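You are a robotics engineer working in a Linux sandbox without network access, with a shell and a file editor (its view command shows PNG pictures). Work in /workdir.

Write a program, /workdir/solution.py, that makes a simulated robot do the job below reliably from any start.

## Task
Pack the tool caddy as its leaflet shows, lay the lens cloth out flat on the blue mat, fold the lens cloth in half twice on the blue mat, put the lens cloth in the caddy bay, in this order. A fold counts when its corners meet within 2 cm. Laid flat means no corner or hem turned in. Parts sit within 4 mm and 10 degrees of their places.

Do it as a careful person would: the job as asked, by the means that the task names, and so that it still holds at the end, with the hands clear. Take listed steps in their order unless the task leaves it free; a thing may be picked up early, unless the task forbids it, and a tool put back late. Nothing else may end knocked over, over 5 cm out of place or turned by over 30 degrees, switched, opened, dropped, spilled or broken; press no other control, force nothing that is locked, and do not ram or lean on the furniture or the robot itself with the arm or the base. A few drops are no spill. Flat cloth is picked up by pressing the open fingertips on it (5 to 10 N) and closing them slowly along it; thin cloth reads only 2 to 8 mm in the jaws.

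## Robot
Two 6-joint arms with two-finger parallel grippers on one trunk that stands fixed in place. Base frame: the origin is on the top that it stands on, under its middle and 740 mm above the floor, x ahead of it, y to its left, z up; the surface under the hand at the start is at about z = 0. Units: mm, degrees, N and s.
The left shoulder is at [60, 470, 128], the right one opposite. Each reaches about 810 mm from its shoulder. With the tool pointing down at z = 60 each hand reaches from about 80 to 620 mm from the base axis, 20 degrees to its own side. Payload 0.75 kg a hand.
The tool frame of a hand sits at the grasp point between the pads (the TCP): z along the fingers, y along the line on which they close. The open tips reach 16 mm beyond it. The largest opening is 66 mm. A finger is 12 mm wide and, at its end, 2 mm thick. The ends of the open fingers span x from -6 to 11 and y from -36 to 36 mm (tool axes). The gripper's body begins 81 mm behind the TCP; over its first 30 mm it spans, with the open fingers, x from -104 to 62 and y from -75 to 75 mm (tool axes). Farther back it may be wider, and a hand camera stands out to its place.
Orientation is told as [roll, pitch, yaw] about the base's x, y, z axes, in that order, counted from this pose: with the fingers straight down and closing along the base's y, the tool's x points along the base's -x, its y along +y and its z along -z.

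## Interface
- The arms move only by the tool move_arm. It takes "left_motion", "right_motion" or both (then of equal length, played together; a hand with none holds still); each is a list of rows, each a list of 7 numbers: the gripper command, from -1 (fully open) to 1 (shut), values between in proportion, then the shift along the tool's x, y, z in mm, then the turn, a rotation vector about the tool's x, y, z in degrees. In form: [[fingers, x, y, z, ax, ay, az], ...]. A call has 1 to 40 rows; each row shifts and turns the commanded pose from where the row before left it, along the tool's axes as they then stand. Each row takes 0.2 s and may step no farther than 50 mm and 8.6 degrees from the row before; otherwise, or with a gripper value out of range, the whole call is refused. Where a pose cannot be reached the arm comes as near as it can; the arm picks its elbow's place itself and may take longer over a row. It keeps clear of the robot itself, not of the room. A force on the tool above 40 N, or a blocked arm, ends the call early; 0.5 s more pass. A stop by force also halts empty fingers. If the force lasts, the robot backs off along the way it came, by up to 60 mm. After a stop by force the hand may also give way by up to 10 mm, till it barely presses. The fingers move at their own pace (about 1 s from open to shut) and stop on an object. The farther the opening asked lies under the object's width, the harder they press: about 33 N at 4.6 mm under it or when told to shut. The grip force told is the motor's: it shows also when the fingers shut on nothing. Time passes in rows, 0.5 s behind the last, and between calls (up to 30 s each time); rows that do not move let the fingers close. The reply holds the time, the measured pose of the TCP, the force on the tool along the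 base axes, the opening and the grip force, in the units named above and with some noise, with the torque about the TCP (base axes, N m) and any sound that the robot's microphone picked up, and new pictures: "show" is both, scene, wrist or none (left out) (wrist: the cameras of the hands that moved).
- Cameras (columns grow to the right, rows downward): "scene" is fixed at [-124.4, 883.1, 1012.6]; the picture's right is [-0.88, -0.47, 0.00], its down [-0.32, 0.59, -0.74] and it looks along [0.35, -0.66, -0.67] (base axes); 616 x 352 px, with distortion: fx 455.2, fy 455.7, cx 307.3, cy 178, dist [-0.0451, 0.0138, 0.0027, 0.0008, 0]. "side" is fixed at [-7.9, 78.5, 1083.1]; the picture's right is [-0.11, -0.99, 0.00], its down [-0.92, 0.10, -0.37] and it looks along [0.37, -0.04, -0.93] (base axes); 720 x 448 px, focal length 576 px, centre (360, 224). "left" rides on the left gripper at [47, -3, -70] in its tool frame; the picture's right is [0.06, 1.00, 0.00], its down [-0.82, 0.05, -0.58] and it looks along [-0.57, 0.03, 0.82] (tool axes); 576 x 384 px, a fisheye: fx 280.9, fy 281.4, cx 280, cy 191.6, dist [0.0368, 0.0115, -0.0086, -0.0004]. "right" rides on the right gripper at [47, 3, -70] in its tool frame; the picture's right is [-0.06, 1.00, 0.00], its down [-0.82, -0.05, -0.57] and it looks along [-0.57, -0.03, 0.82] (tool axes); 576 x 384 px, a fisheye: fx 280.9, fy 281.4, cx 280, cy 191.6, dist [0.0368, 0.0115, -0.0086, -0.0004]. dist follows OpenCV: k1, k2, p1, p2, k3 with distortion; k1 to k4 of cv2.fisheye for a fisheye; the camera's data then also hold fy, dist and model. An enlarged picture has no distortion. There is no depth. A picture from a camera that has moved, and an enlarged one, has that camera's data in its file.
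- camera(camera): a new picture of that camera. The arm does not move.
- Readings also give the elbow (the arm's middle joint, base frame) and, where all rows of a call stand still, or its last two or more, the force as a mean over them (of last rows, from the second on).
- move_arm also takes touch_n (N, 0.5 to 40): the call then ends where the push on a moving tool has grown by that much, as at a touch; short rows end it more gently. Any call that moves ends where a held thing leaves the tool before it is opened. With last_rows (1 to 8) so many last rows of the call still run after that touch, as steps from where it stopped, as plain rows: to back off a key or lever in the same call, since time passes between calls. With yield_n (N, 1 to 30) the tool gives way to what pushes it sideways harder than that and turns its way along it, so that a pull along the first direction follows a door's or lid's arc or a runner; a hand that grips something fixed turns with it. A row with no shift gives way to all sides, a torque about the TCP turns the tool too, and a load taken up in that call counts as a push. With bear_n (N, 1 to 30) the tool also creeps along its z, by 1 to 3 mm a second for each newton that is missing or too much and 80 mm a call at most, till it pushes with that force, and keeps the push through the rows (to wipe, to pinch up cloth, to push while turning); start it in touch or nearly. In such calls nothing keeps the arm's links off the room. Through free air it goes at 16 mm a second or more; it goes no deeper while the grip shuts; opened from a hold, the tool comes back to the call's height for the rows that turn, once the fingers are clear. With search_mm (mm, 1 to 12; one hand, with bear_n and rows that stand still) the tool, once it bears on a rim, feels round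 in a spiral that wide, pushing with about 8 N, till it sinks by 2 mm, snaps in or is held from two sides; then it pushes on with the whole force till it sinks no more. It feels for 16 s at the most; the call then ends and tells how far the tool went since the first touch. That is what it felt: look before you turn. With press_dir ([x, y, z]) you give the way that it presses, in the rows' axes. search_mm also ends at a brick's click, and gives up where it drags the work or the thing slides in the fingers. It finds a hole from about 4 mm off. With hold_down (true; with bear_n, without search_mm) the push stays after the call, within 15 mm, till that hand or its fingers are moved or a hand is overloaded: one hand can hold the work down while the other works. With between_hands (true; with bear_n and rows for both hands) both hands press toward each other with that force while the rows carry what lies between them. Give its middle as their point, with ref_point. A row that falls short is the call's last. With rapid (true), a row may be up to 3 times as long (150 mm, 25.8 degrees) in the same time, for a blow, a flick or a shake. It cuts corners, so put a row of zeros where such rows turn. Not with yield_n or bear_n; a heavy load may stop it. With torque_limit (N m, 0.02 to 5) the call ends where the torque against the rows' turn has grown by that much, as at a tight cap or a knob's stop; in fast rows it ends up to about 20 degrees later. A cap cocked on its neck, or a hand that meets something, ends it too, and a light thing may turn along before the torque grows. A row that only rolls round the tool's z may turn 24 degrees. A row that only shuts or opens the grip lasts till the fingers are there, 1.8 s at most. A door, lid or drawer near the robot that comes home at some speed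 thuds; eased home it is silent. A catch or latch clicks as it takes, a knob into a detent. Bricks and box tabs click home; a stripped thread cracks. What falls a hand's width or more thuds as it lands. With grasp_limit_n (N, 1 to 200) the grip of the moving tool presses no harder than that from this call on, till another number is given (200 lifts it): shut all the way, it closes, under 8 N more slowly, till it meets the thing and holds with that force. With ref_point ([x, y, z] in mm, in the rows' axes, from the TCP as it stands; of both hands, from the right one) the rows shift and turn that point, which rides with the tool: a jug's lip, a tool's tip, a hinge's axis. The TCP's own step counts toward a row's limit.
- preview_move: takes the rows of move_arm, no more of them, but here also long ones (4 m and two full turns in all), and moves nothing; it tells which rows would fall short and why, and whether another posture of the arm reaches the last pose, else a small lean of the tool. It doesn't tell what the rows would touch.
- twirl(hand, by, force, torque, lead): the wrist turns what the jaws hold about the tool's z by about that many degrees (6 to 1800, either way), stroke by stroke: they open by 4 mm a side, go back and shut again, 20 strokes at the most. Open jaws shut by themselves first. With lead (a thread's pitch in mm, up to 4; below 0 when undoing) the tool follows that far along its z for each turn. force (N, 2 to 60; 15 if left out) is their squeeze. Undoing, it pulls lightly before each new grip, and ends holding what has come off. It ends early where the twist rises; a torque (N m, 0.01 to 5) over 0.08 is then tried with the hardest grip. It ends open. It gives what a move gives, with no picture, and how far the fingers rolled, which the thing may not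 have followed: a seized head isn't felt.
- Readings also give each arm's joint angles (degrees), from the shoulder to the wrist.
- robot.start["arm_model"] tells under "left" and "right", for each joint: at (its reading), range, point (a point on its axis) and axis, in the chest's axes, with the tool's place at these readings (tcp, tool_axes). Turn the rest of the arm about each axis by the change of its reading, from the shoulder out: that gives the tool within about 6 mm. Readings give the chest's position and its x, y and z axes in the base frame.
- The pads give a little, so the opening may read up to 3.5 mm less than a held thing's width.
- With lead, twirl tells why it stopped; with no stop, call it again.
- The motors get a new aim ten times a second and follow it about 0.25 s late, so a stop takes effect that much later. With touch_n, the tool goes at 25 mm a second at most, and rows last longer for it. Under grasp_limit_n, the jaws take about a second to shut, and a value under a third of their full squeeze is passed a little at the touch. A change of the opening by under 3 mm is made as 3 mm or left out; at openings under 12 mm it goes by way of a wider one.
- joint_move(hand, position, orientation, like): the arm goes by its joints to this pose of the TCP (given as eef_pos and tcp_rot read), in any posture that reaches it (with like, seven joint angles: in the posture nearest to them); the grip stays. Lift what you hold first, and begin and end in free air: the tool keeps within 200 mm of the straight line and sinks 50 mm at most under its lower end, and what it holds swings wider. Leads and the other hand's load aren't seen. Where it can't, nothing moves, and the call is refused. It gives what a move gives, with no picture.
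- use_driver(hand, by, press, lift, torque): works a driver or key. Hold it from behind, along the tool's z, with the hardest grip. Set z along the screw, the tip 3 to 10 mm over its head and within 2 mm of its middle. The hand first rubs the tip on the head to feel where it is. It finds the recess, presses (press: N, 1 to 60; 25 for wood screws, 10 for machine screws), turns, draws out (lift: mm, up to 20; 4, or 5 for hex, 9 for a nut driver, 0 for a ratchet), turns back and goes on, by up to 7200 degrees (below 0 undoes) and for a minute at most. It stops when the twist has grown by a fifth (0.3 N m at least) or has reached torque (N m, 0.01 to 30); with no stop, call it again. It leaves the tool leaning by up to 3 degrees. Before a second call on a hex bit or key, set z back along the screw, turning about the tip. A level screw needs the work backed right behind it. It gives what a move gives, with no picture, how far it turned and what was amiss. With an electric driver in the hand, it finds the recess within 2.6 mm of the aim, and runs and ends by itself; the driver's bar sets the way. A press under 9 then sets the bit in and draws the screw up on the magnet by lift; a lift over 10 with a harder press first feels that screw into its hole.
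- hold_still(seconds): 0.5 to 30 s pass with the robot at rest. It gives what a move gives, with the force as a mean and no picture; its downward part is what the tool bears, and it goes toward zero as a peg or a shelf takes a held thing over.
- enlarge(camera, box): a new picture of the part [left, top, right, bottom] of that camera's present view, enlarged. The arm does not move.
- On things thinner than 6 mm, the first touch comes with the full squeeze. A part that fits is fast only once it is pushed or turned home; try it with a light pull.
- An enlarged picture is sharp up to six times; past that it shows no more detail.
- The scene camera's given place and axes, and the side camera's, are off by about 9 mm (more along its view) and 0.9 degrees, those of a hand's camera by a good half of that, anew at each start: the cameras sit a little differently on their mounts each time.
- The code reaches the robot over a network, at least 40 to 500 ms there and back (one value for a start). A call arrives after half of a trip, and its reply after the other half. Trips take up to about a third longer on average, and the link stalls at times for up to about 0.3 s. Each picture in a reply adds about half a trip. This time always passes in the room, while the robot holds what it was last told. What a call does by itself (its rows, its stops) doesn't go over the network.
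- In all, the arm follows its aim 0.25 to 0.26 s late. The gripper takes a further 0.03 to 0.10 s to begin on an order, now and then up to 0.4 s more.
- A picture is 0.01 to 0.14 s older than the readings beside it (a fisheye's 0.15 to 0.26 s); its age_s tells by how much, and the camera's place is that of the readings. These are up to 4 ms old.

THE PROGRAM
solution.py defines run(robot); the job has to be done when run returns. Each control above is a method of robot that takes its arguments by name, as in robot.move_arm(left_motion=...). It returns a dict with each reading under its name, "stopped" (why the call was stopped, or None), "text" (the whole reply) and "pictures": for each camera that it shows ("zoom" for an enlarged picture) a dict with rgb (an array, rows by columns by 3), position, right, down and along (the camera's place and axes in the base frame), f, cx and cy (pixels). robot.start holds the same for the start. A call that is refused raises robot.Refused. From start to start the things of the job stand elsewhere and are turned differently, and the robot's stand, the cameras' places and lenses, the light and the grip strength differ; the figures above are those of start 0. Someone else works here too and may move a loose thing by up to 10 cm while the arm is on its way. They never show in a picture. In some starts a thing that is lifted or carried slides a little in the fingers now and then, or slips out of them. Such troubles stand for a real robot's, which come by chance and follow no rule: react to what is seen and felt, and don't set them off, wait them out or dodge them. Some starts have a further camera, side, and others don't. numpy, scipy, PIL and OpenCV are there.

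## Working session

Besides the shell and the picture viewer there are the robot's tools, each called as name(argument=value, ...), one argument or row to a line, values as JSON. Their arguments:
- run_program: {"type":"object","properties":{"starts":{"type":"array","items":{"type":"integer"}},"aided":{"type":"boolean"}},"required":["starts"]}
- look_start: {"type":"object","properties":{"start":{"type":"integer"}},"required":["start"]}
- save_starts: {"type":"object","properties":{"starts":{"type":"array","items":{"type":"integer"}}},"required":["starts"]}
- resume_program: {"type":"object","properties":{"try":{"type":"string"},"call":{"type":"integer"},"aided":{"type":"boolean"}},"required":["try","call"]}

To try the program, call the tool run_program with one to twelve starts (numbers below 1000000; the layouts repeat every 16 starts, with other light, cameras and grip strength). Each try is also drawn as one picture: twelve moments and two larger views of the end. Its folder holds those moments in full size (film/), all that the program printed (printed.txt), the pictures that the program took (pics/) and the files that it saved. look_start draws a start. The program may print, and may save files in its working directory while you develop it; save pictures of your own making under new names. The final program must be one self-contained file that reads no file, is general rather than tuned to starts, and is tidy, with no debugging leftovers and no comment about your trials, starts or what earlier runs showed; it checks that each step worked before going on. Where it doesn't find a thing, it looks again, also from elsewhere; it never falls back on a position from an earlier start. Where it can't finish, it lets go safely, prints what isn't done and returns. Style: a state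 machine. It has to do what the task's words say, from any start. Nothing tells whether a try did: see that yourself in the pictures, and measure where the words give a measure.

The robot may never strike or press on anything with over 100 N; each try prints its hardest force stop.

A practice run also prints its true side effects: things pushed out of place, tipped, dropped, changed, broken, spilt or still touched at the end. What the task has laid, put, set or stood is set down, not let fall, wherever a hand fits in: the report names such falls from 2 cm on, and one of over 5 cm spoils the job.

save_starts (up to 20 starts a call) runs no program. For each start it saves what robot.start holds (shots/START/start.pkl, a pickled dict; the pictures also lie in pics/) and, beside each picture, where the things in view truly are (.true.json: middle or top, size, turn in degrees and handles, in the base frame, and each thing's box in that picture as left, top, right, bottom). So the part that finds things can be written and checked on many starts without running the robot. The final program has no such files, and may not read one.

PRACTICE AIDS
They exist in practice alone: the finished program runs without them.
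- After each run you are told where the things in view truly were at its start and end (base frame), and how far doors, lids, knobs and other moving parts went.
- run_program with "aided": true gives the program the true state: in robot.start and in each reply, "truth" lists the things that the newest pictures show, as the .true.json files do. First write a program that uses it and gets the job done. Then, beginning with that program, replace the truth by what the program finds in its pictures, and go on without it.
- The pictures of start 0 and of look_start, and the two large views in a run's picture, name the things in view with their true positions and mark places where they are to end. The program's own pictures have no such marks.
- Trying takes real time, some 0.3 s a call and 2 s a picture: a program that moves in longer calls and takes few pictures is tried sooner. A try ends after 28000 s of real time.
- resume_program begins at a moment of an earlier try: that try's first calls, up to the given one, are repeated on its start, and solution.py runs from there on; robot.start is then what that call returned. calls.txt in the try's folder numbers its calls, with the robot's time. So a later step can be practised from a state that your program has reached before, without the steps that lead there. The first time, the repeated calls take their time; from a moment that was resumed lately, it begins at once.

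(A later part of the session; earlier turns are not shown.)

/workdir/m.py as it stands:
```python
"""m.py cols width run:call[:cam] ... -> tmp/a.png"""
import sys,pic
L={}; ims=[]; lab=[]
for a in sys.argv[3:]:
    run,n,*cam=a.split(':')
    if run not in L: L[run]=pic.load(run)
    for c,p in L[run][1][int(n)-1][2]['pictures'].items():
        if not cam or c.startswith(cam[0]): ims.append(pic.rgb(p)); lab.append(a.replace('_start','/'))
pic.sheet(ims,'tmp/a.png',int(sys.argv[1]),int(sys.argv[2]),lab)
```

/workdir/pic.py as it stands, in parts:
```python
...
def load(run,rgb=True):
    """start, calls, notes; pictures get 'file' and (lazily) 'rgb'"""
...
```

```bash
cd /workdir; for s in 122 126; do echo == $s; grep -v why runs/054_start$s/say.txt | awk '/>> find/{exit} 1' | grep -n -i -E "pump|survey|FAIL" | cut -c1-170 | head -40; done; cat src/g_packing.py
```

```text
== 122
5:[31] survey None  t=131 cpu=7.1
159:[150] choose solder pump at [ 450.6 -392.4    0.1] yaw 70 lean 0 open 37 t=461 cpu=0.0
161:[151] approach solder pump at [ 449.  -391.9   -0.4] yaw 70 lean 0 open 37 t=465 cpu=0.2
163:[155] take solder pump  t=475 cpu=0.1
164:[155] feel solder pump  t=475 cpu=0.1
166:[156] carry solder pump  t=478 cpu=0.7
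167:[156] set_down solder pump  t=478 cpu=0.0
169:[160] release solder pump  t=488 cpu=0.1
170:[163] press_home solder pump proud -1.7 t=496 cpu=0.0
171:[163] choose solder pump at [ 234.5 -166.6   12.6] yaw 90 lean 0 open 37 t=496 cpu=0.0
== 126
5:[30] survey None  t=120 cpu=6.2
162:[136] choose solder pump at [ 495.2 -368.1    0.3] yaw 95 lean 0 open 37 t=389 cpu=0.0
164:[137] approach solder pump at [ 495.8 -368.3    0.6] yaw 94 lean 0 open 37 t=394 cpu=0.1
166:[139] take solder pump  t=399 cpu=0.1
167:[139] feel solder pump  t=399 cpu=0.1
170:[140] carry solder pump  t=405 cpu=0.3
174:[145] align solder pump off [-0.2 -0.2 16.6] F [ 0.5  1.  -1. ] t=414 cpu=0.1
177:[148] insert solder pump off [-0.6 -0.3  8.9] F [-0.3  -0.35  8.49] t=420 cpu=0.1
180:[151] sink solder pump off [0.1 1.3 7.8] F [ 0.83  1.77 15.67] t=424 cpu=0.2
181:[152] withdraw solder pump  t=426 cpu=0.0
185:[156] align solder pump off [-0.1 -0.2 16.7] F [ 0.3  0.9 -1.5] t=433 cpu=0.2
186:[157] insert solder pump off [-0.9 -1.   8.5] F [-0.31 -0.62  3.88] t=434 cpu=0.0
187:[159] sink solder pump off [-0.3  0.8  7.3] F [ 0.28  0.   16.7 ] t=438 cpu=0.0
189:[162] release solder pump  t=443 cpu=0.1
190:[173] press_home solder pump proud 3.7 t=469 cpu=0.1
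191:[176] regrip solder pump  t=475 cpu=0.0
193:[179] release solder pump  t=486 cpu=0.2
194:[179] lost solder pump  t=486 cpu=0.0
195:[179] choose solder pump  t=486 cpu=0.0
210:[193] survey None  t=548 cpu=6.8
225:[207] survey None  t=613 cpu=6.8
240:[221] survey None  t=676 cpu=4.1
255:[235] survey None  t=738 cpu=3.4
270:[249] survey None  t=800 cpu=3.7
285:[263] survey None  t=863 cpu=4.2
300:[277] survey None  t=926 cpu=4.3
301:[277] FAILED a part for the caddy cannot be found


# ---------------------------------------------------------------- packing

# The leaflet's steps 2 to 4, each as (kind of part, pocket).
LEAFLET_STEPS = (
    (("black spool", "black spool"), ("red spool", "red spool"), ("tip cleaner", "tip cleaner"),
     ("solder spool", "solder spool")),
    (("flux bottle", "flux bottle"), ("battery", "right battery"), ("battery", "left battery"),
     ("multimeter", "multimeter")),
    (("tip pack", "tip pack"), ("solder pump", "solder pump")),
)
POCKET_DEPTH = FOAM_TOP - POCKET_FLOOR
PADS = frame((3.4, 0, 8))


@dataclass(eq=False)
class Part:
    shape: Shape
    pocket: str
    pose: np.ndarray = None     # None while it is not known where the part is
    score: float = 0.0
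    packed: bool = False

    @property
    def body(self):
        return self.shape.hull.placed(self.pose)

    def forget(self):
        self.pose, self.score = None, 0.0

    def seats(self):
        """The poses in the caddy's axes in which the part sits as the leaflet shows."""
        return [upright(*POCKETS[self.pocket].middle, yaw - 90, POCKET_FLOOR)
                for yaw in np.arange(0, 360, self.shape.period or 20)]


@dataclass
class Grasp:
    in_hand: np.ndarray         # the part's pose in the tool's axes
    width: float
    opening: float = 0.0        # of the fingers as they come down
    seat: np.ndarray = None
    edges: tuple = ()           # as the hand's camera saw them when the fingers had shut

    def tool(self, pose):
        return pose @ inverse(self.in_hand)

    @property
    def shortfall(self):
        """How far above the pocket's floor the part still is when the fingertips reach the foam."""
        corners = grid((TIP_FAR[0], TIP_NEAR[0]), (0,), (TIP[2],))
        return max(0.0, POCKET_DEPTH + 0.8 - apply(inverse(self.in_hand), corners)[:, 2].min())

    def play(self, *spread):
        """Covariance in the part's axes, from its freedom between the pads in the tool's axes."""
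        moves = np.array([step_between(self.in_hand, PADS @ step(0.01 * axis) @ inverse(PADS) @ self.in_hand) / 0.01
                          for axis in np.diag(spread)])
        return moves.T @ moves


def grasps(shape, lean):
    """The ways of holding a part from above with the fingers leaning so."""
    for yaw in np.arange(0, 360, 90 if shape.period else 15):
        width = shape.size[1 if yaw % 180 == 0 else 0]
        if width < WIDEST - 10:
            point = about_z(yaw) @ (7 * np.sin(np.radians(lean)), 0, shape.grip_height)
            yield Grasp(inverse(fingers_at(point, yaw, lean)), width)


class Packing:
    """The states that put the parts into their pockets, one after the other, with the right hand."""

    SURVEY = (((150, -250), 70, -25), ((310, -350), 25, -20), ((330, -540), -15, -20), ((520, -540), -10, -10),
              ((660, -470), 0, 0), ((500, -360), 15, -10), ((560, -330), 40, -10), ((620, -600), -30, 0),
              ((640, -420), -40, 5), ((420, -450), -60, -15), ((420, -260), 80, -15), ((230, -330), -20, -20),
              ((90, -200), 110, -20), ((220, -600), -60, -25))
    SURE, LIKELY = 0.75, 0.6
    TAPS = np.vstack([np.zeros(3), ring(1.4, 0, 5), ring(2.6, 0, 8)])

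    def __init__(self, place, then):
        self.place, self.arm, self.then = place, place.right, then
        self.parts = [Part(SHAPES[kind], pocket) for parts in LEAFLET_STEPS for kind, pocket in parts]
        self.part = self.grasp = None
        self.proud = 0.0
        self.bias = np.eye(4)
        self.spurned = []           # tool poses that did not get a part picked up
        self.cleared = []           # places on the table from which parts were taken
        self.tries = Counter()

    # ------------------------------------------------------------ what is where

    @property
    def loose(self):
        return [part for part in self.parts if not part.packed]

    @property
    def filled(self):
        return [part.pocket for part in self.parts if part.packed]

    def bodies(self, but=None):
        return [part.body for part in self.parts if part.pose is not None and part is not but]

    @property
    def fixed(self):
        return self.place.furniture + [CADDY.placed(self.place.caddy)]

    def confirm(self, picture, part):
        """Checks a loose part against a picture, and forgets its place if it is plainly not there."""
        search = Search(picture, part.shape, self.fixed + self.bodies(part))
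        if search.marks(part.pose)[1] < 0.75:
            return False
        found = search.fit(levelled(part.pose), ON_TABLE, reaches=(8, 5, 3, 2, 2))
        if found.score < self.SURE:
            found = max(found, search.near(levelled(part.pose)), key=lambda sighting: sighting.score)
        score = found.score if found.in_view > 0.4 else 0.0     # else the fit has slid onto another part
        if score > self.LIKELY:
            part.pose, part.score = found.pose, max(part.score, score)
        elif score < 0.35 or part is self.part:
            part.forget()
        return score > self.LIKELY

    def discover(self, picture):
        """Looks in a picture for the parts whose place is not sure."""
        low, high = (-40, self.place.right_edge), (770, self.place.right_edge + 570)
        known_twins = {part.shape: [twin.body for twin in self.loose if twin.shape is part.shape and twin.score > self.SURE]
                       for part in self.loose if part.score < self.SURE}
        sightings = [(found, shape) for shape, twins in known_twins.items()
                     for found in Search(picture, shape, self.fixed + twins).anywhere(low, high)
                     if found.score > self.LIKELY and found.in_view > 0.7]
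        for found, shape in sorted(sightings, key=lambda entry: -entry[0].score):
            middle = apply(found.pose, [shape.middle])
            rivals = [part for part in self.loose if part.pose is not None and part.body.distance(middle)[0] < 6]
            part = min((part for part in self.loose if part.shape is shape), key=lambda part: (part not in rivals, part.score))
            if all(other.score < found.score for other in rivals + [part]):
                for other in rivals:
                    other.forget()
                part.pose, part.score = found.pose, found.score

    def observe(self, picture):
        """Brings the loose parts up to date. Tells whether the one in work was seen in its place."""
        seen = [part for part in self.loose if part.pose is not None and self.confirm(picture, part)]
        self.discover(picture)
        return self.part in seen

    def see_caddy(self, picture, pose):
        """Fits the caddy, with the part in work at a pose, and notes how far off the tool was reckoned."""
        solids = self.bodies(self.part) + [self.part.shape.hull.placed(pose)]
        fit = self.place.locator.caddy(picture, self.filled, solids, least=25)
        self.bias = picture.tool @ inverse(self.arm.pose)
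        for part in self.parts:
            if part.packed:
                part.pose = self.place.caddy @ part.seats()[0]
        return fit

    def see_held(self, picture):
        """Measures how far the part has slid in the fingers. Tells whether it is still held, and upright."""
        grasp = self.grasp
        expected = picture.tool @ grasp.in_hand
        self.see_caddy(picture, expected)
        expected = picture.tool @ grasp.in_hand
        swing = 3.0 if self.part.shape.size[0] > WIDEST else 0.5
        spread = grasp.play(0.7, 0.2, 0.5, 0.2, swing, 0.3) + np.diag([0, 0, 8.0, 0, 0, 0]) ** 2
        fits = [fit_edges(picture, lambda eye: grasp.edges, expected, spread, raised(expected, -slide),
                          (8, 6, 4, 3, 3), Search(picture, self.part.shape).masked) for slide in (0, 3, 6, 9, 13, 18)]
        fit = max(fits, key=lambda fit: fit.share - 0.04 * np.sqrt(abs(fit.change[2])))
        if fit.share > 0.7 and (fit.change[2] < -1.0 or abs(fit.change[2]) > 2.5 or tilt_of(step(fit.change)) > 2.5):
            grasp.in_hand = inverse(picture.tool) @ fit.pose
        return self.holds and fit.share > 0.6

    def see_swung(self, picture):
        """Finds a part that has turned between the pads."""
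        grasp, search = self.grasp, Search(picture, self.part.shape)
        poses = [picture.tool @ PADS @ frame(rotation=about_y(angle)) @ frame((0, 0, slide)) @ inverse(PADS) @ grasp.in_hand
                 for angle in span(48, 12) for slide in (0, 5, 10, 15)]
        fits = [search.fit(pose, grasp.play(2.0, 0.3, 3.0, 0.3, 6.0, 0.5), reaches=(10, 6, 4, 3)) for pose in poses]
        pivot = apply(inverse(grasp.in_hand), PADS[:3, 3])
        best = max(fits, key=lambda found: found.score - apart(apply(found.pose, pivot), apply(picture.tool, PADS[:3, 3])) / 120)
        grasp.in_hand = inverse(picture.tool) @ best.pose

    @property
    def holds(self):
        return -5 < self.arm.opening - self.grasp.width < 3

    # ------------------------------------------------------------ planning

    def room_for(self, tool, opening, fixed, bodies):
        return min(hand_gap(raised(tool, height), opening, fixed, bodies) for height in (0, 25))

    def best_opening(self, tool, width, fixed, bodies):
        """Cost and width of the opening that best passes between the part and its neighbours."""
        best = (np.inf, width + 16.0)
        for spare in (8, 6, 4):
            if crowding(spare) < best[0]:
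                gap = self.room_for(tool, width + 2 * spare, fixed, bodies)
                best = min(best, (crowding(spare) + crowding(gap), width + 2.0 * spare))
        return best

    def best_seat(self, grasp, twist):
        """Cost and pose of the easiest way to seat the part with a grasp."""
        fixed, bodies = self.place.furniture, self.bodies(self.part)
        best = (np.inf, None)
        for seat in self.part.seats():
            tool = raised(grasp.tool(self.place.caddy @ seat), grasp.shortfall)
            if self.arm.at_ease(tool) and self.arm.reaches(raised(tool, 70)) and abs(self.arm.twist(tool)) < 160:
                gap = self.room_for(tool, grasp.width + 7, fixed, bodies)
                cost = crowding(gap + 2) + 0.01 * abs(self.arm.twist(tool)) + 0.01 * abs(self.arm.twist(tool) - twist)
                best = min(best, (cost, seat), key=lambda entry: entry[0])
        return best

    def plan(self):
        """The easiest grasp that picks the part up where it is and also seats it."""
        fixed, bodies = self.fixed, self.bodies(self.part)
        best = (np.inf, None)
        for lean in sorted(span(36, 6), key=abs):
            picks = []
            for grasp in grasps(self.part.shape, lean):
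                tool = grasp.tool(self.part.pose)
                twist = self.arm.twist(tool)
                cost = abs(lean) / 5 + 0.005 * abs(twist) + 0.02 * min(abs(twist - self.arm.joints[5]), 60)
                cost += max(0.0, 15 - self.arm.foot_gap(tool, grasp.width + 16)) / 2
                cost += 5 * sum(np.linalg.norm(step_between(tool, other)) < 28 for other in self.spurned)
                if cost < best[0] and self.arm.at_ease(tool) and abs(twist) < 160:
                    tightness, grasp.opening = self.best_opening(tool, grasp.width, fixed, bodies)
                    picks.append((cost + tightness, grasp, twist))
            for cost, grasp, twist in sorted(picks, key=lambda entry: entry[0])[:4]:
                if cost < best[0]:
                    seating, grasp.seat = self.best_seat(grasp, twist)
                    best = min(best, (cost + seating, grasp), key=lambda entry: entry[0])
        return best[1] or self.fetching_grasp()

    def fetching_grasp(self):
        """A grasp that cannot seat the part, but with which it can be stood in a better place."""
        for lean in sorted(span(54, 6), key=abs):
            for grasp in grasps(self.part.shape, lean):
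                tool = grasp.tool(self.part.pose)
                if self.arm.at_ease(tool) and abs(self.arm.twist(tool)) < 160 and apply(tool, HAND_POINTS)[:, 2].min() > 6:
                    tightness, grasp.opening = self.best_opening(tool, grasp.width, self.fixed, self.bodies(self.part))
                    if tightness < np.inf:
                        return grasp
        return None

    def viewpoint(self):
        """Tool pose a little behind and above the grasp, clear of the part's neighbours."""
        shape, tool = self.part.shape, self.grasp.tool(self.part.pose)
        tops = [body.corners[:, 2].max() + 12 for body in self.bodies() if body.distance(tool[None, :3, 3])[0] < 80]
        height = max(shape.size[2] + 30, *tops) - shape.grip_height
        poses = (self.arm.eased(moved(tool, height * UP + tool[:3, 0] * (1, 1, 0) * back))
                 for back in (8 + shape.size[0] / 6, 0))
        return max(poses, key=lambda pose: min(10, hand_gap(pose, WIDEST, self.place.furniture)))

    def carrying_path(self, goal):
        """A low way to above the goal that rises over whatever the hand or the part, even if it slid, might touch."""
        arm, in_hand, fixed, bodies = self.arm, self.grasp.in_hand, self.fixed, self.bodies(self.part)

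        def clear(tool):
            points = apply(tool @ in_hand, self.part.shape.hull.points)
            return (clearance(points, fixed) > 13 and clearance(points - 8 * UP, bodies) > 13
                    and hand_gap(tool, self.grasp.width, fixed, bodies) > 10)

        def rises(route):
            return np.array([next((rise for rise in range(0, 70, 10) if clear(arm.eased(raised(tool, rise)))), 70)
                             for tool in route])

        ends = [raised(end, 45 - (end @ in_hand)[2, 3]) for end in (arm.pose, goal)]
        best = None
        for route in arm.routes(*ends, 26):
            route = ends[:1] + route
            needed = rises(route)
            if best is None or needed.max() < best[0].max() - 20:
                best = needed, route
            if best[0].max() < 50:
                break
        needed, route = best
        steps_away = np.abs(np.subtract.outer(*[np.arange(len(route))] * 2))
        heights = (needed - 15 * np.maximum(0, steps_away - 1)).max(1)
        route = [arm.eased(raised(tool, height)) for tool, height in zip(route, heights)]
        return arm.through([raised(arm.pose, 12), route[0], route[0]], 15) + route[1:]

    def over_pocket(self, height):
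        """Tool pose that holds the part in line with its pocket, that high above the floor."""
        return inverse(self.bias) @ self.grasp.tool(raised(self.aim, height))

    @property
    def aim(self):
        """Where the part is meant to come down."""
        ahead = self.part.shape.taper * min(4, 1 + 2 * self.tries[self.part.pocket, "regrip"])
        return self.place.caddy @ self.grasp.seat @ frame((ahead, 0, 0))

    @property
    def hover(self):
        return POCKET_DEPTH + 4 + (self.grasp.shortfall > 3)

    @property
    def offset(self):
        """The held part's place with regard to its aim."""
        return (self.bias @ self.arm.pose @ self.grasp.in_hand - self.aim)[:3, 3]

    # ------------------------------------------------------------ states

    def survey(self):
        self.attempt("survey", 8, "a part for the caddy cannot be found")
        self.part = None
        self.arm.set_opening(WIDEST)
        for (x, y), yaw, ahead in self.SURVEY:
            self.observe(self.place.view(self.arm, gaze((x, y, 0), 330, yaw, ahead)))
            if all(part.score > self.SURE for part in self.loose):
                break
        return self.choose if all(part.pose is not None for part in self.loose) else self.survey

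    def start_afresh(self):
        for part in self.loose:
            part.forget()
        return self.survey

    def choose(self):
        if not self.loose:
            return self.then
        if any(part.pose is None for part in self.loose):
            return self.survey
        self.part = self.loose[0]
        self.attempt(self.part.pocket, 8, f"the {self.part.pocket} could not be packed")
        self.grasp = self.plan()
        if self.grasp is None:
            raise Failed(f"there is no way to pick up the {self.part.pocket}")
        return self.approach

    def approach(self):
        """Looks at the part from close above."""
        tool = self.grasp.tool(self.part.pose)
        self.arm.set_opening(max(self.grasp.opening, 50))
        self.place.travel(self.arm, self.viewpoint(), look=True)
        if not self.observe(self.place.look(self.arm)) or any(part.pose is None for part in self.loose):
            return self.choose if self.tries[self.part.pocket] % 3 else self.start_afresh
        self.grasp = self.plan()
        if self.grasp is None or np.linalg.norm(step_between(tool, self.grasp.tool(self.part.pose))) > 25:
            return self.choose
        return self.take

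    def take(self):
        """Brings the fingers down round the part, checks that it is between them, and shuts them."""
        place, arm, part, grasp = self.place, self.arm, self.part, self.grasp
        tool = grasp.tool(part.pose)
        arm.set_opening(grasp.opening)
        over = arm.eased(raised(tool, part.shape.size[2] - part.shape.grip_height + 12))
        if not place.move(arm, arm.eased(raised(tool, arm.pose[2, 3] - tool[2, 3])), over, over, tool, pace=12, look=True):
            return self.back_off
        found = Search(place.look(arm), part.shape).fit(part.pose, ON_TABLE / 4, reaches=(14, 10, 6, 4, 3, 3))
        if found.score < 0.5:
            return self.back_off
        part.pose = found.pose
        place.settle(arm, grasp.tool(part.pose), across=1.5, along=1.5, angle=2.0, tries=2)
        grasp.in_hand = inverse(arm.pose) @ part.pose
        grasp.in_hand[1, 3] = 0
        place.grip([arm], 0, look=True)
        self.cleared.append(part.pose[:2, 3])
        crosswise = sum(part.shape.size[:2]) - grasp.width
        if part.shape.period and abs(arm.opening + 1 - crosswise) < 1.8:
            part.pose = part.pose @ upright(0, 0, 90)
            return self.back_off
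        return self.feel if self.holds else self.back_off

    def feel(self):
        """Measures how the part sits between the shut fingers."""
        grasp, picture = self.grasp, self.place.look(self.arm)
        search = Search(picture, self.part.shape)
        found = search.fit(picture.tool @ grasp.in_hand, grasp.play(1.5, 0.8, 1.0, 0.6, 1.0, 1.2),
                           reaches=(12, 8, 6, 4, 3, 3))
        if found.score > 0.5:
            grasp.in_hand = inverse(picture.tool) @ found.pose
        grasp.edges = search.trace(picture.tool @ grasp.in_hand)
        if grasp.seat is None:
            self.cleared.append(self.cleared[-1] + 90 * unit(self.arm.shoulder[:2] - self.cleared[-1]))
            return self.set_down
        return self.carry

    def back_off(self):
        """Opens the fingers and lifts them clear."""
        self.spurned.append(self.grasp.tool(self.part.pose))
        self.place.grip([self.arm], self.grasp.opening, 1)
        self.place.move(self.arm, self.arm.eased(raised(self.arm.pose, 70)), pace=15)
        return self.choose

    def carry(self):
        place, arm = self.place, self.arm
        self.bias = np.eye(4)
        goal = self.over_pocket(0)
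        place.follow({arm: self.carrying_path(moved(goal, -20 * goal[:3, 0]))}, look=True)
        return self.align if self.holds and self.see_held(place.look(arm)) else self.set_down

    def set_down(self):
        """Stands a part that cannot be seated as it is held on the table again, to take it anew."""
        place, arm, part, grasp = self.place, self.arm, self.part, self.grasp
        if not self.holds:
            return self.release
        place.move(arm, arm.eased(raised(arm.pose, max(0.0, 57 - (arm.pose @ grasp.in_hand)[2, 3]))), pace=12, look=True)
        self.see_swung(place.look(arm))
        fixed, bodies, opening = self.fixed, self.bodies(part), grasp.width + 12

        def cost(pose):
            tool = grasp.tool(pose)
            if not arm.at_ease(tool) or abs(arm.twist(tool)) > 160 or apply(tool, HAND_POINTS)[:, 2].min() < 0:
                return np.inf
            gaps = self.room_for(tool, opening, fixed, bodies), clearance(part.shape.hull.placed(pose).points, fixed + bodies)
            return crowding(min(gaps) / 3) + abs(apart(pose[:3, 3], arm.shoulder) - 380) / 50 + abs(arm.twist(tool)) / 60

        pose = min((upright(*spot, yaw) for spot in self.cleared for yaw in range(0, 360, 30)), key=cost)
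        tool = grasp.tool(pose)
        place.follow({arm: self.carrying_path(tool)})
        place.move(arm, raised(tool, 14), pace=12)
        place.move(arm, raised(tool, -10), pace=4, free=False, touch_n=7)
        place.grip([arm], opening)
        place.move(arm, arm.eased(raised(tool, 80)), pace=12)
        part.pose = pose
        return self.choose

    def align(self):
        """Holds the part just over its pocket."""
        place, arm = self.place, self.arm
        self.attempt((self.part.pocket, "align"), 6, f"the {self.part.pocket} does not go into its pocket")
        place.move(arm, self.over_pocket(max(self.hover, self.offset[2])), self.over_pocket(self.hover),
                   pace=10, look=True)
        for _ in range(3):
            if not self.holds or not self.see_held(place.look(arm)):
                return self.set_down
            far_off = np.hypot(*self.offset[:2]) > 2
            place.settle(arm, self.over_pocket(self.hover), across=0.5, along=1.5, angle=0.5, tries=3)
            if not far_off:
                break
        return self.insert

    def insert(self):
        """Lowers the part into its pocket. Where it meets the foam, it is tried again a little aside."""
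        place, arm = self.place, self.arm
        entry = POCKET_DEPTH - np.clip(8 / arm.stiffness, 3.5, 5.5)
        place.move(arm, self.over_pocket(entry), pace=3, free=False)
        for aside in self.TAPS:
            if not self.holds:
                return self.release
            if self.offset[2] < POCKET_DEPTH - 2:
                return self.sink
            over = moved(self.over_pocket(self.hover), aside)
            place.move(arm, raised(arm.pose, self.hover - self.offset[2]), over, over, over,
                       moved(self.over_pocket(entry), aside), pace=3, free=False)
            if not aside.any() and self.has_slid():
                break
        return self.withdraw

    def has_slid(self):
        before = self.grasp.in_hand
        self.see_held(self.place.look(self.arm))
        return self.grasp.in_hand is not before

    def sink(self):
        """Lowers the part until it stands on the pocket's floor, or the fingertips reach the foam."""
        place, arm, grasp = self.place, self.arm, self.grasp
        unguided = self.aim[:3, 0] * bool(self.part.shape.taper)
        for beyond in (-0.5, 2.0):
            shift = (grasp.shortfall - beyond - self.offset[2]) * UP - (self.offset @ unguided) * unguided
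            place.move(arm, moved(arm.pose, shift), pace=3, free=False)
            if not self.holds or self.offset[2] < grasp.shortfall + 2.3:
                return self.release
        self.has_slid()
        allowed = 2.3 if self.tries[self.part.pocket, "align"] < 2 else 5.0
        return self.release if self.offset[2] < grasp.shortfall + allowed else self.withdraw

    def withdraw(self):
        self.place.move(self.arm, raised(self.arm.pose, self.hover + 3 - self.offset[2]), pace=4, free=False)
        return self.align

    def release(self):
        """Lets the part go, and looks from above whether it is in its pocket."""
        place, arm, part, grasp = self.place, self.arm, self.part, self.grasp
        felt_home = self.holds and self.offset[2] < 2.3
        place.grip([arm], grasp.width + 7, 2)
        clear = raised(arm.pose, part.shape.size[2] - part.shape.grip_height + 15)
        place.move(arm, arm.eased(clear), pace=12, free=False)
        arm.set_opening(WIDEST)
        over = self.over_pocket(0)
        back = moved(over, over[:3, 0] * (1, 1, 0) * 30)
        place.move(arm, arm.eased(raised(clear, max(0, 115 - clear[2, 3]))), arm.eased(raised(back, 135 - back[2, 3])),
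                   look=True)
        picture = place.look(arm)
        place.calibration.loosen("caddy", (1.0, 1.0, 0.3))
        self.see_caddy(picture, place.caddy @ grasp.seat)
        part.pose = place.caddy @ grasp.seat
        like_foam = part.shape.colour == "dark"
        if not (felt_home and like_foam or Search(picture, part.shape, self.bodies(part)).seated(part.pose)):
            return self.lost
        part.packed = felt_home
        return self.choose if felt_home else self.press_home

    def press_home(self):
        """Feels with the fingertips how high the part's top is, and rubs it home if it stands proud."""
        place, arm, part, grasp = self.place, self.arm, self.part, self.grasp
        width = max(8.0, grasp.width - 14)
        arm.set_opening(width)
        tool = grasp.tool(part.pose)
        tips = apply(tool, np.array([TIP_NEAR, TIP_FAR] * 2) * (1, 0, 1) + grid((0,), (-width / 2, width / 2), (0, 0)))
        top = POCKET_FLOOR + part.shape.top(apply(inverse(part.pose), tips))
        touch = inverse(self.bias) @ raised(tool, top - tips[:, 2].min())
        press = raised(touch, -np.clip(5 / arm.stiffness, 1.5, 4.0))
        place.move(arm, raised(touch, arm.pose[2, 3] - touch[2, 3]), raised(touch, 12), pace=15)
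        place.move(arm, raised(press, 1), pace=3, free=False)
        for x, y in ((5, 0), (9, 0), (0, 0), (-5, 0), (0, 2.5), (0, -2.5), (5, 0), (0, 0)):
            if arm.pose[2, 3] - touch[2, 3] > 2.0:
                place.move(arm, moved(press, part.pose[:3, :3] @ (x, y, 0)), pace=2.5, free=False)
        self.proud = arm.pose[2, 3] - touch[2, 3]
        part.packed = self.proud < 3.0
        place.move(arm, raised(touch, 25), pace=10, free=False)
        return self.choose if part.packed else self.regrip

    def regrip(self):
        """Takes a part that stands proud in its pocket out again."""
        place, arm, grasp = self.place, self.arm, self.grasp
        tool = self.over_pocket(max(grasp.shortfall, min(self.proud, POCKET_DEPTH)))
        self.tries[self.part.pocket, "regrip"] += 1
        place.grip([arm], grasp.width + 8, 1)
        place.move(arm, raised(tool, 15), tool, pace=6, free=False)
        place.grip([arm], 0)
        if not self.holds:
            return self.release
        grasp.in_hand = inverse(self.bias @ arm.pose) @ raised(self.part.pose, self.proud)
        place.move(arm, raised(arm.pose, 25), pace=6, free=False, look=True)
        return self.feel

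    def lost(self):
        self.part.forget()
        return self.choose

    def attempt(self, what, most, complaint):
        self.tries[what] += 1
        if self.tries[what] > most:
            raise Failed(complaint)


def crowding(gap):
    """Cost of passing something that closely."""
    return np.inf if gap < 0.5 else 0.3 * max(0.0, 8 - gap) ** 2
```

```bash
cd /workdir; grep -v why runs/054_start122/say.txt | sed -n '159,171p' | cut -c1-200; grep -v why runs/054_start126/say.txt | sed -n '166,200p' | cut -c1-200; python3 - <<'F'
import pic,numpy as np
for run,a,b in (('054_start122',151,163),('054_start126',138,181)):
    calls=pic.load(run)[1]
    for i in range(a,b+1):
        n,kw,r=calls[i-1]
        t=[x for x in r.get('truth') or [] if x['name']=='solder pump']
        print(i,n[:6],np.round(r['right_eef_pos']).astype(int),'o%.1f'%r['right_grip_width'],'g%.0f'%r['right_grip_force'],'Fz%.0f'%r['right_force'][2],r['stopped'] and r['stopped'][:40] or '',t and (np.round(t[0]['centre']).astype(int).tolist(),t[0]['yaw']) or '')
F
grep -n "def seated" -A22 src/e_parts.py; grep -n -i "pump" src/e_parts.py src/d_fixtures.py
```

```text
[150] choose solder pump at [ 450.6 -392.4    0.1] yaw 70 lean 0 open 37 t=461 cpu=0.0
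[151]     seen True 0.87
[151] approach solder pump at [ 449.  -391.9   -0.4] yaw 70 lean 0 open 37 t=465 cpu=0.2
[154]     settle True [ 0.6  0.2 -0. ] [-0.1 -0.  -0.1]
[155] take solder pump  t=475 cpu=0.1
[155] feel solder pump  t=475 cpu=0.1
[156]   call move_arm stopped: stopped in row 6 (right hand): the held thing left the tool; the commanded pose is now the
[156] carry solder pump  t=478 cpu=0.7
[156] set_down solder pump  t=478 cpu=0.0
[160]     caddy (37, 0.97, array([-0.3, -0.8, -0.2, -0. ,  0. , -0.1])) bias [0.  0.1 0.2]
[160] release solder pump  t=488 cpu=0.1
[163] press_home solder pump proud -1.7 t=496 cpu=0.0
[163] choose solder pump at [ 234.5 -166.6   12.6] yaw 90 lean 0 open 37 t=496 cpu=0.0
[139] take solder pump  t=399 cpu=0.1
[139] feel solder pump  t=399 cpu=0.1
[140]     caddy None bias [ 0. -0.  0.]
[140]     held in_hand [ 0.2 -0.8 14.5] [ 0.03 -0.01 -1.  ] open 20.2 off [ 0.7 20.3 61.5]
[140] carry solder pump  t=405 cpu=0.3
[141]     caddy None bias [-0.  0.  0.]
[141]     held in_hand [ 0.2 -0.8 14.5] [ 0.03 -0.01 -1.  ] open 20.2 off [ 0.6 -0.7 16.9]
[145]     settle False [-0.2 -0.2  0. ] [-0.  -0.1 -0.1]
[145] align solder pump off [-0.2 -0.2 16.6] F [ 0.5  1.  -1. ] t=414 cpu=0.1
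[148]     caddy None bias [0. 0. 0.]
[148]     held in_hand [ 0.2 -0.8 14.5] [ 0.03 -0.01 -1.  ] open 20.2 off [-0.6 -0.3  8.9]
[148] insert solder pump off [-0.6 -0.3  8.9] F [-0.3  -0.35  8.49] t=420 cpu=0.1
[151]     caddy None bias [-0.  0.  0.]
[151]     held in_hand [ 0.2 -0.8 14.5] [ 0.03 -0.01 -1.  ] open 20.2 off [0.1 1.3 7.8]
[151] sink solder pump off [0.1 1.3 7.8] F [ 0.83  1.77 15.67] t=424 cpu=0.2
[152] withdraw solder pump  t=426 cpu=0.0
[153]     caddy None bias [-0.  0.  0.]
[153]     held in_hand [ 0.2 -0.8 14.5] [ 0.03 -0.01 -1.  ] open 20.2 off [-0.  -1.1 16.4]
[156]     settle True [-0.1 -0.2  0.1] [-0.  -0.1 -0.1]
[156] align solder pump off [-0.1 -0.2 16.7] F [ 0.3  0.9 -1.5] t=433 cpu=0.2
[157] insert solder pump off [-0.9 -1.   8.5] F [-0.31 -0.62  3.88] t=434 cpu=0.0
[159] sink solder pump off [-0.3  0.8  7.3] F [ 0.28  0.   16.7 ] t=438 cpu=0.0
[162]     caddy (30, 0.73, array([-0.6,  2. ,  0.2,  0. ,  0. , -0.1])) bias [ 0.1 -0.2 -0.2]
[162] release solder pump  t=443 cpu=0.1
[173] press_home solder pump proud 3.7 t=469 cpu=0.1
[176] regrip solder pump  t=475 cpu=0.0
[179]     caddy None bias [-0. -0.  0.]
[179] release solder pump  t=486 cpu=0.2
[179] lost solder pump  t=486 cpu=0.0
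[179] choose solder pump  t=486 cpu=0.0
[180]     seen False 0.00
[181]     seen False 0.00
[182]     seen False 0.00
[183]     seen False 0.00
[184]     seen False 0.00
151 move_a [ 446 -416   65] o49.8 g0 Fz-2  ([454, -391, 11], -110.0)
152 move_a [ 455 -385   20] o36.8 g0 Fz-1  ([454, -391, 11], -110.0)
153 move_a [ 455 -387   19] o36.8 g0 Fz-0  ([454, -391, 11], -110.0)
154 move_a [ 456 -386   20] o36.8 g0 Fz-1  ([454, -391, 11], -110.0)
155 move_a [ 456 -386   20] o20.0 g33 Fz-0  ([455, -391, 11], -110.0)
156 move_a [ 458 -386   63] o0.0 g25 Fz-1 stopped in row 6 (right hand): the held  ([459, -392, 11], -105.0)
157 move_a [ 458 -386   63] o28.0 g0 Fz0  ([459, -392, 11], -105.0)
158 move_a [ 458 -385  102] o28.0 g0 Fz-3  ([459, -392, 11], -105.0)
159 joint_ [ 458 -384  102] o28.0 g0 Fz0  ([459, -392, 11], -105.0)
160 move_a [ 233 -188  136] o66.0 g0 Fz-1  ([459, -392, 11], -105.0)
161 move_a [ 233 -156   61] o7.2 g0 Fz-1  ([459, -392, 11], -105.0)
162 move_a [ 234 -157   47] o7.2 g0 Fz2  ([459, -392, 11], -105.0)
163 move_a [ 233 -157   73] o7.2 g0 Fz-4  ([459, -392, 11], -105.0)
138 move_a [ 496 -356   20] o37.0 g0 Fz0  ([496, -362, 11], -86.0)
139 move_a [ 496 -356   21] o20.2 g20 Fz1  ([497, -362, 11], -86.0)
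140 move_a [236 -91  98] o20.2 g20 Fz0  ([239, -98, 87], -91.0)
141 move_a [ 236 -112   53] o20.2 g20 Fz-0  ([239, -119, 43], -91.0)
142 move_a [ 234 -111   53] o20.2 g20 Fz-1  ([237, -118, 43], -91.0)
143 move_a [ 236 -110   53] o20.2 g21 Fz-1  ([239, -118, 43], -91.0)
144 move_a [ 236 -112   53] o20.2 g21 Fz-0  ([239, -119, 42], -91.0)
145 move_a [ 235 -111   53] o20.2 g21 Fz-1  ([238, -119, 42], -91.0)
146 move_a [ 234 -112   46] o20.2 g21 Fz3  ([237, -119, 35], -91.0)
147 move_a [ 235 -112   45] o20.2 g20 Fz8  ([237, -119, 34], -91.0)
148 move_a [ 235 -112   45] o20.2 g21 Fz8  ([238, -119, 34], -91.0)
149 move_a [ 235 -111   45] o20.2 g21 Fz13  ([238, -119, 34], -91.0)
150 move_a [ 235 -110   44] o20.2 g21 Fz16  ([238, -118, 34], -91.0)
151 move_a [ 235 -110   44] o20.2 g20 Fz15  ([238, -118, 34], -91.0)
152 move_a [ 236 -111   56] o20.2 g21 Fz-4  ([239, -119, 46], -91.0)
153 move_a [ 235 -112   52] o20.2 g21 Fz-1  ([238, -120, 42], -91.0)
154 move_a [ 236 -111   52] o20.2 g21 Fz-2  ([239, -119, 43], -91.0)
155 move_a [ 236 -111   53] o20.2 g21 Fz-1  ([238, -118, 43], -91.0)
156 move_a [ 235 -111   53] o20.2 g21 Fz-2  ([238, -119, 43], -91.0)
157 move_a [ 234 -112   45] o20.2 g21 Fz4  ([237, -120, 35], -91.0)
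158 move_a [ 235 -111   44] o20.2 g21 Fz8  ([237, -119, 34], -91.0)
159 move_a [ 235 -111   44] o20.2 g21 Fz16  ([238, -118, 34], -91.0)
160 move_a [ 236 -111   41] o28.3 g0 Fz12  ([239, -118, 30], -91.0)
161 move_a [ 235 -112   72] o28.3 g0 Fz-3  ([239, -119, 27], -90.0)
162 move_a [ 233 -141  135] o66.0 g0 Fz0  ([239, -119, 27], -90.0)
163 move_a [ 235 -109   62] o8.6 g0 Fz-2  ([239, -119, 27], -90.0)
164 move_a [ 231 -104   58] o6.0 g0 Fz20  ([238, -116, 27], -90.0)
165 move_a [ 228 -108   55] o5.0 g0 Fz12  ([239, -120, 27], -90.0)
166 move_a [ 228 -108   54] o5.5 g0 Fz15  ([240, -120, 28], -90.0)
167 move_a [ 229 -107   54] o4.8 g0 Fz14  ([241, -119, 28], -90.0)
168 move_a [ 228 -104   54] o4.8 g0 Fz14  ([241, -116, 28], -90.0)
169 move_a [ 228 -104   54] o4.6 g0 Fz19  ([241, -116, 28], -90.0)
170 move_a [ 228 -104   54] o5.5 g0 Fz18  ([241, -116, 28], -90.0)
171 move_a [ 228 -105   54] o5.8 g0 Fz17  ([241, -116, 28], -90.0)
172 move_a [ 228 -104   54] o5.3 g0 Fz11  ([241, -116, 28], -90.0)
173 move_a [ 235 -109   74] o7.2 g0 Fz-4  ([250, -122, 48], -91.0)
174 move_a [ 236 -109   75] o29.0 g0 Fz-3  ([260, -122, 48], -91.0)
175 move_a [ 231 -104   59] o26.6 g0 Fz38  ([259, -117, 34], -91.0)
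176 move_a [ 226 -105   44] o0.0 g17 Fz8  ([244, -117, 34], -89.0)
177 move_a [ 222 -104   44] o25.7 g0 Fz9  ([253, -116, 33], -89.0)
178 move_a [ 223 -105   73] o27.8 g0 Fz-4  ([255, -117, 63], -89.0)
179 move_a [ 234 -140  136] o66.0 g0 Fz-3  ([286, -153, 126], -90.0)
180 move_a [ 118 -325  232] o66.0 g0 Fz-0  ([165, -355, 227], -109.0)
181 move_a [ 218 -389  222] o66.0 g0 Fz-3  ([230, -441, 216], -154.0)
144:    def seated(self, seat):
145-        """Whether the part shows above the foam as it does in its seat."""
146-        spread = np.diag([0.7, 0.7, 0.3, 0.3, 0.3, 1.0 if self.shape.period else 0.01]) ** 2
147-        fit = fit_edges(self.picture, self.shape.edges, seat, spread, None, (5, 4, 3, 3),
148-                        lambda points: self.masked(points) | (points[:, 2] < FOAM_TOP + 1))
149-        points, image, _ = self.marks(fit.pose)[0][0]
150-        points = points[apply(fit.pose, points)[:, 2] > FOAM_TOP + 1]
151-        coloured = len(points) and best_pose(self.picture, [fit.pose], [(points, image, 1.0)])[1] > 0.72
152-        return fit.share > 0.3 if self.shape.colour == "dark" else fit.share > 0.42 and coloured
153-
154-    def _shifted(self, pose, *grids):
155-        """Score and pose of the best match among level shifts, each grid a (reach, spacing)."""
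156-        marks = self.marks(pose)[0]
157-        for reach, spacing in grids:
158-            shifts = level(grid(span(reach, spacing), span(reach, spacing)), 0)
159-            pose, score = best_pose(self.picture, [moved(pose, shift) for shift in shifts], marks)
160-        return score, pose
161-
162-    def near(self, pose, turns=(0,)):
163-        """The part near a pose, at the best of some turns."""
164-        score, pose = self._shifted(pose, (30, 6))
165-        tries = [self._shifted(pose @ frame(rotation=about_z(angle)), (6, 3), (1.5, 1.5))
166-                 for angle in (turns if score > 0.35 else turns[:1])]
src/e_parts.py:91:    "solder pump": Shape([(rod(10.5, (11.3, -48.2), (11.3, 49.8), sides=8), "green"),
src/d_fixtures.py:71:    "solder pump": Pocket((-152.85, 22.9), (23, 142.2), "green"),
```

```bash
cd /workdir; for d in runs/04[6789]* runs/054*; do echo -n "${d: -3}:"; grep -E "(sink|press_home|regrip|withdraw) solder pump" $d/say.txt | sed -E 's/.*sink solder pump off \[ *([^]]*)\].*/s(\1)/; s/.*proud ([-0-9.]*).*/p\1/; s/.*regrip.*/R/; s/.*withdraw.*/W/' | tr '\n' ' ' | sed 's/  */ /g'; echo -n "; "; done | fold -w 220; echo; sed -n 88,95p src/e_parts.py; grep -h "press_home" runs/04[6789]*/say.txt runs/054*/say.txt | sed -E 's/.*press_home (.*) proud ([-0-9.]*).*/\1 \2/' | awk '{v=$NF; $NF=""; n[$0]++; if(v>=3)b[$0]++} END{for(k in n)print k,n[k],b[k]+0}'
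```

```text
t68:s(-0.3 0. 10.7) p-0.4 ; t69:s(1.3 0.3 2.2) ; t70:s(0.7 0.3 7.6) p0.1 ; t71:s(-0.7 -0.4 7.7) p1.9 ; t72:s(-0.6 -0.8 9.3) p0.7 ; t73:s(-0.4 -0.6 7.1) p1.8 ; t74:; t75:s(-0.4 0. 7.9) p1.1 ; t76:s(-0.3 1. 7.5) p0.5 ; t77
:s(0.5 0.8 5. ) p0.6 ; t78:s(0.2 -0.2 5. ) p0.9 ; t79:s(0.4 1.1 8.6) p1.0 ; t80:s(-0.5 0.5 7.9) p1.1 ; t81:s(0.8 -0.8 7.3) p1.7 ; t82:s(0. 0.1 5.9) p0.7 ; t83:s(0.4 -0.7 7.5) p0.3 ; t84:s(-0.1 0.2 8.2) p0.8 ; t85:s(0.7 -
0.1 7.4) p0.9 ; t86:s(0.7 0.8 4.2) p0.7 ; t87:s(-0.4 -0. 9.7) p0.6 ; t88:s(0. -0.9 3.8) p1.8 ; t89:s(-0.2 -0.8 7.4) p-0.2 ; t90:s(0. -1.1 5.9) p1.1 ; t91:s(0.5 0.6 5.3) p0.2 ; 101:s(0.8 1.4 6.5) W s(1.4 0.1 3.4) p-0.2 ; 
102:s(-0.1 0.3 3.7) p0.0 ; 103:s(-0.1 -1.2 7.7) p0.5 ; 116:s(0.9 1.1 5.7) p0.7 ; t92:s(-0.3 -0.1 7.8) p-0.1 ; t93:s(0. -0.1 6.4) p0.2 ; t94:; t95:s(-0.6 0.6 5.2) p1.1 ; t96:s(0.1 1.1 9.9) p-0.3 ; t97:s(0.1 -1.7 4.5) p1.1
 ; t98:s(0.3 -0.9 8.2) p-0.0 ; t99:s(1.5 2.5 6.6) W s(0.2 0.9 3.3) p0.4 ; 104:s(-0.1 0.6 6.8) p0.5 ; 105:s(0.1 0.7 6.1) p0.4 ; 106:s(-1.2 -0.5 8.7) p0.0 ; 107:s(-0.2 0.6 4.4) p0.8 ; 108:; 109:s(0. -0. 6.3) p0.4 ; 110:s(1
.1 -0.1 7.6) p1.9 ; 111:s(0.1 0.2 5.9) p0.6 ; 112:s(-0.2 -0.3 6.8) p-0.2 ; 113:s(-0.4 0.2 8.9) p0.3 ; 114:s(0.7 0.2 5.4) p0.9 ; 115:s(0.4 0.3 4.5) p0.4 ; 117:s(-0.2 -0.4 8.4) p0.4 ; 118:s(-0.4 -0.9 3. ) p0.4 ; 119:s(-0.8
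 -0.1 7.4) p0.5 ; 120:s(-0.3 0.3 8.4) p0.2 ; 121:s(-0. -0.6 2.8) p-0.0 ; 122:p-1.7 ; 123:s(-0. 0.1 9.3) p0.4 ; 124:s(0.7 -0.8 9.6) p0.2 ; 125:s(0.2 0.3 8.7) p0.7 ; 126:s(0.1 1.3 7.8) W s(-0.3 0.8 7.3) p3.7 R ; 127:s(-0.3
 -0.1 5.1) p1.4 ; 128:s(-0.1 0.4 6.9) p0.8 ; 
                         (patch((-35.5, -4.7), (-15.3, 15.3), 26.1), "light"),
                         (disc(12, 29, x=17), "dark")], (84, 50, 29), 360, 14),
    "tip pack": Shape([(rounded_block(27.6, 23.8, 34.2, 1.5), "purple")], (28, 24, 34), 180, 17),
    "solder pump": Shape([(rod(10.5, (11.3, -48.2), (11.3, 49.8), sides=8), "green"),
                          (rod(10.5, (7.2, 49.8), (1.7, 70.3)), "light"),
                          (rod(10.5, (2.5, -64.6), (2.5, -48.2), sides=8), ""),
                          (rod(10.5, (7.5, -70), (7.5, -64.6)), "dark")], (140, 21, 21), 360, 5, taper=0.7),
}
solder pump  56 1
```

```bash
cd /workdir; python3 m.py 3 1500 054_start126:141 054_start126:151 054_start126:162 054_start126:179 054_start119:347 054_start120:$(grep -m1 "<< check_bay" runs/054_start120/say.txt | sed 's/^.\([0-9]*\).*/\1/') 2>&1 | tail -1; grep -v why runs/054_start120/say.txt | awk '/>> stow/{f=1} f' | cut -c1-160 | grep -E "lead|overview|nudge"; grep -v why runs/054_start119/say.txt | awk '/>> stow/{f=1} f' | cut -c1-160| grep -E "lead|overview|nudge"
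```

```text
[315]     lead r 347,51,50 o25.2 F4,6,1 | 235,112,6 244,114,19 237,116,16 224,111,9 open 0.26 top 30
[320]     lead r 324,51,17 o1.8 F-3,-5,-2 | 235,112,8 244,109,18 236,111,17 221,106,8 open 0.23 top 52
[321]     lead r 482,-190,16 o1.8 F-2,-2,-2 | 497,-71,14 506,-93,23 490,-76,22 479,-61,16 open 0.23 top 57
[327]   overview area 0.272 in view 0.93 | true 497,-71,14 503,-94,24 490,-77,22 478,-61,16 open 0.27 top 40
[329]     lead r 458,-146,56 o0.0 F-2,-2,0 | 497,-71,14 503,-94,24 490,-77,22 478,-61,16 open 0.27 top 40
[332]     nudge 458,-145,9 18,0,0 tip 479,-144,55 | 515,-69,14 522,-92,24 509,-75,23 496,-59,16 open 0.28 top 36
[336]   overview area 0.275 in view 1.00 | true 515,-69,14 522,-92,24 509,-75,23 496,-59,16 open 0.28 top 36
[336]     lead r 346,50,48 o25.1 F-2,-2,-2 | 230,116,7 242,105,16 229,98,6 227,109,12 open 0.26 top 29
[341]     lead r 325,52,21 o1.2 F4,5,0 | 230,116,6 241,105,15 229,95,6 228,109,12 open 0.24 top 41
[342]     lead r 483,-189,17 o0.9 F0,0,0 | 522,-59,12 516,-81,24 496,-65,12 509,-61,21 open 0.25 top 42
[345]   overview area 0.256 in view 1.00 | true 522,-59,12 516,-80,23 496,-65,11 510,-60,20 open 0.26 top 31
```

View /workdir/tmp/a.png

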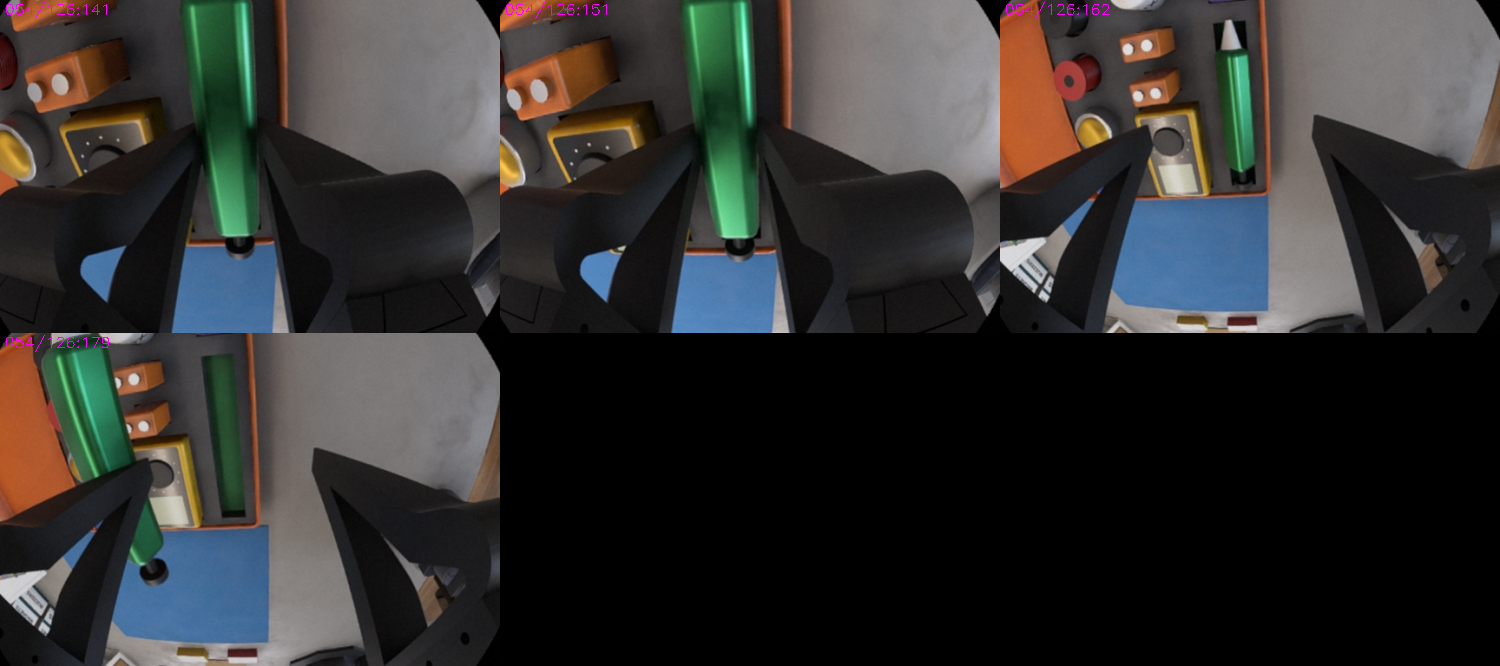

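```bash
cd /workdir; python3 m.py 3 1500 054_start120:311 054_start120:315 054_start120:320 054_start120:321 054_start120:336 054_start119:345 2>&1 | tail -1
```

```text
(no output)
```

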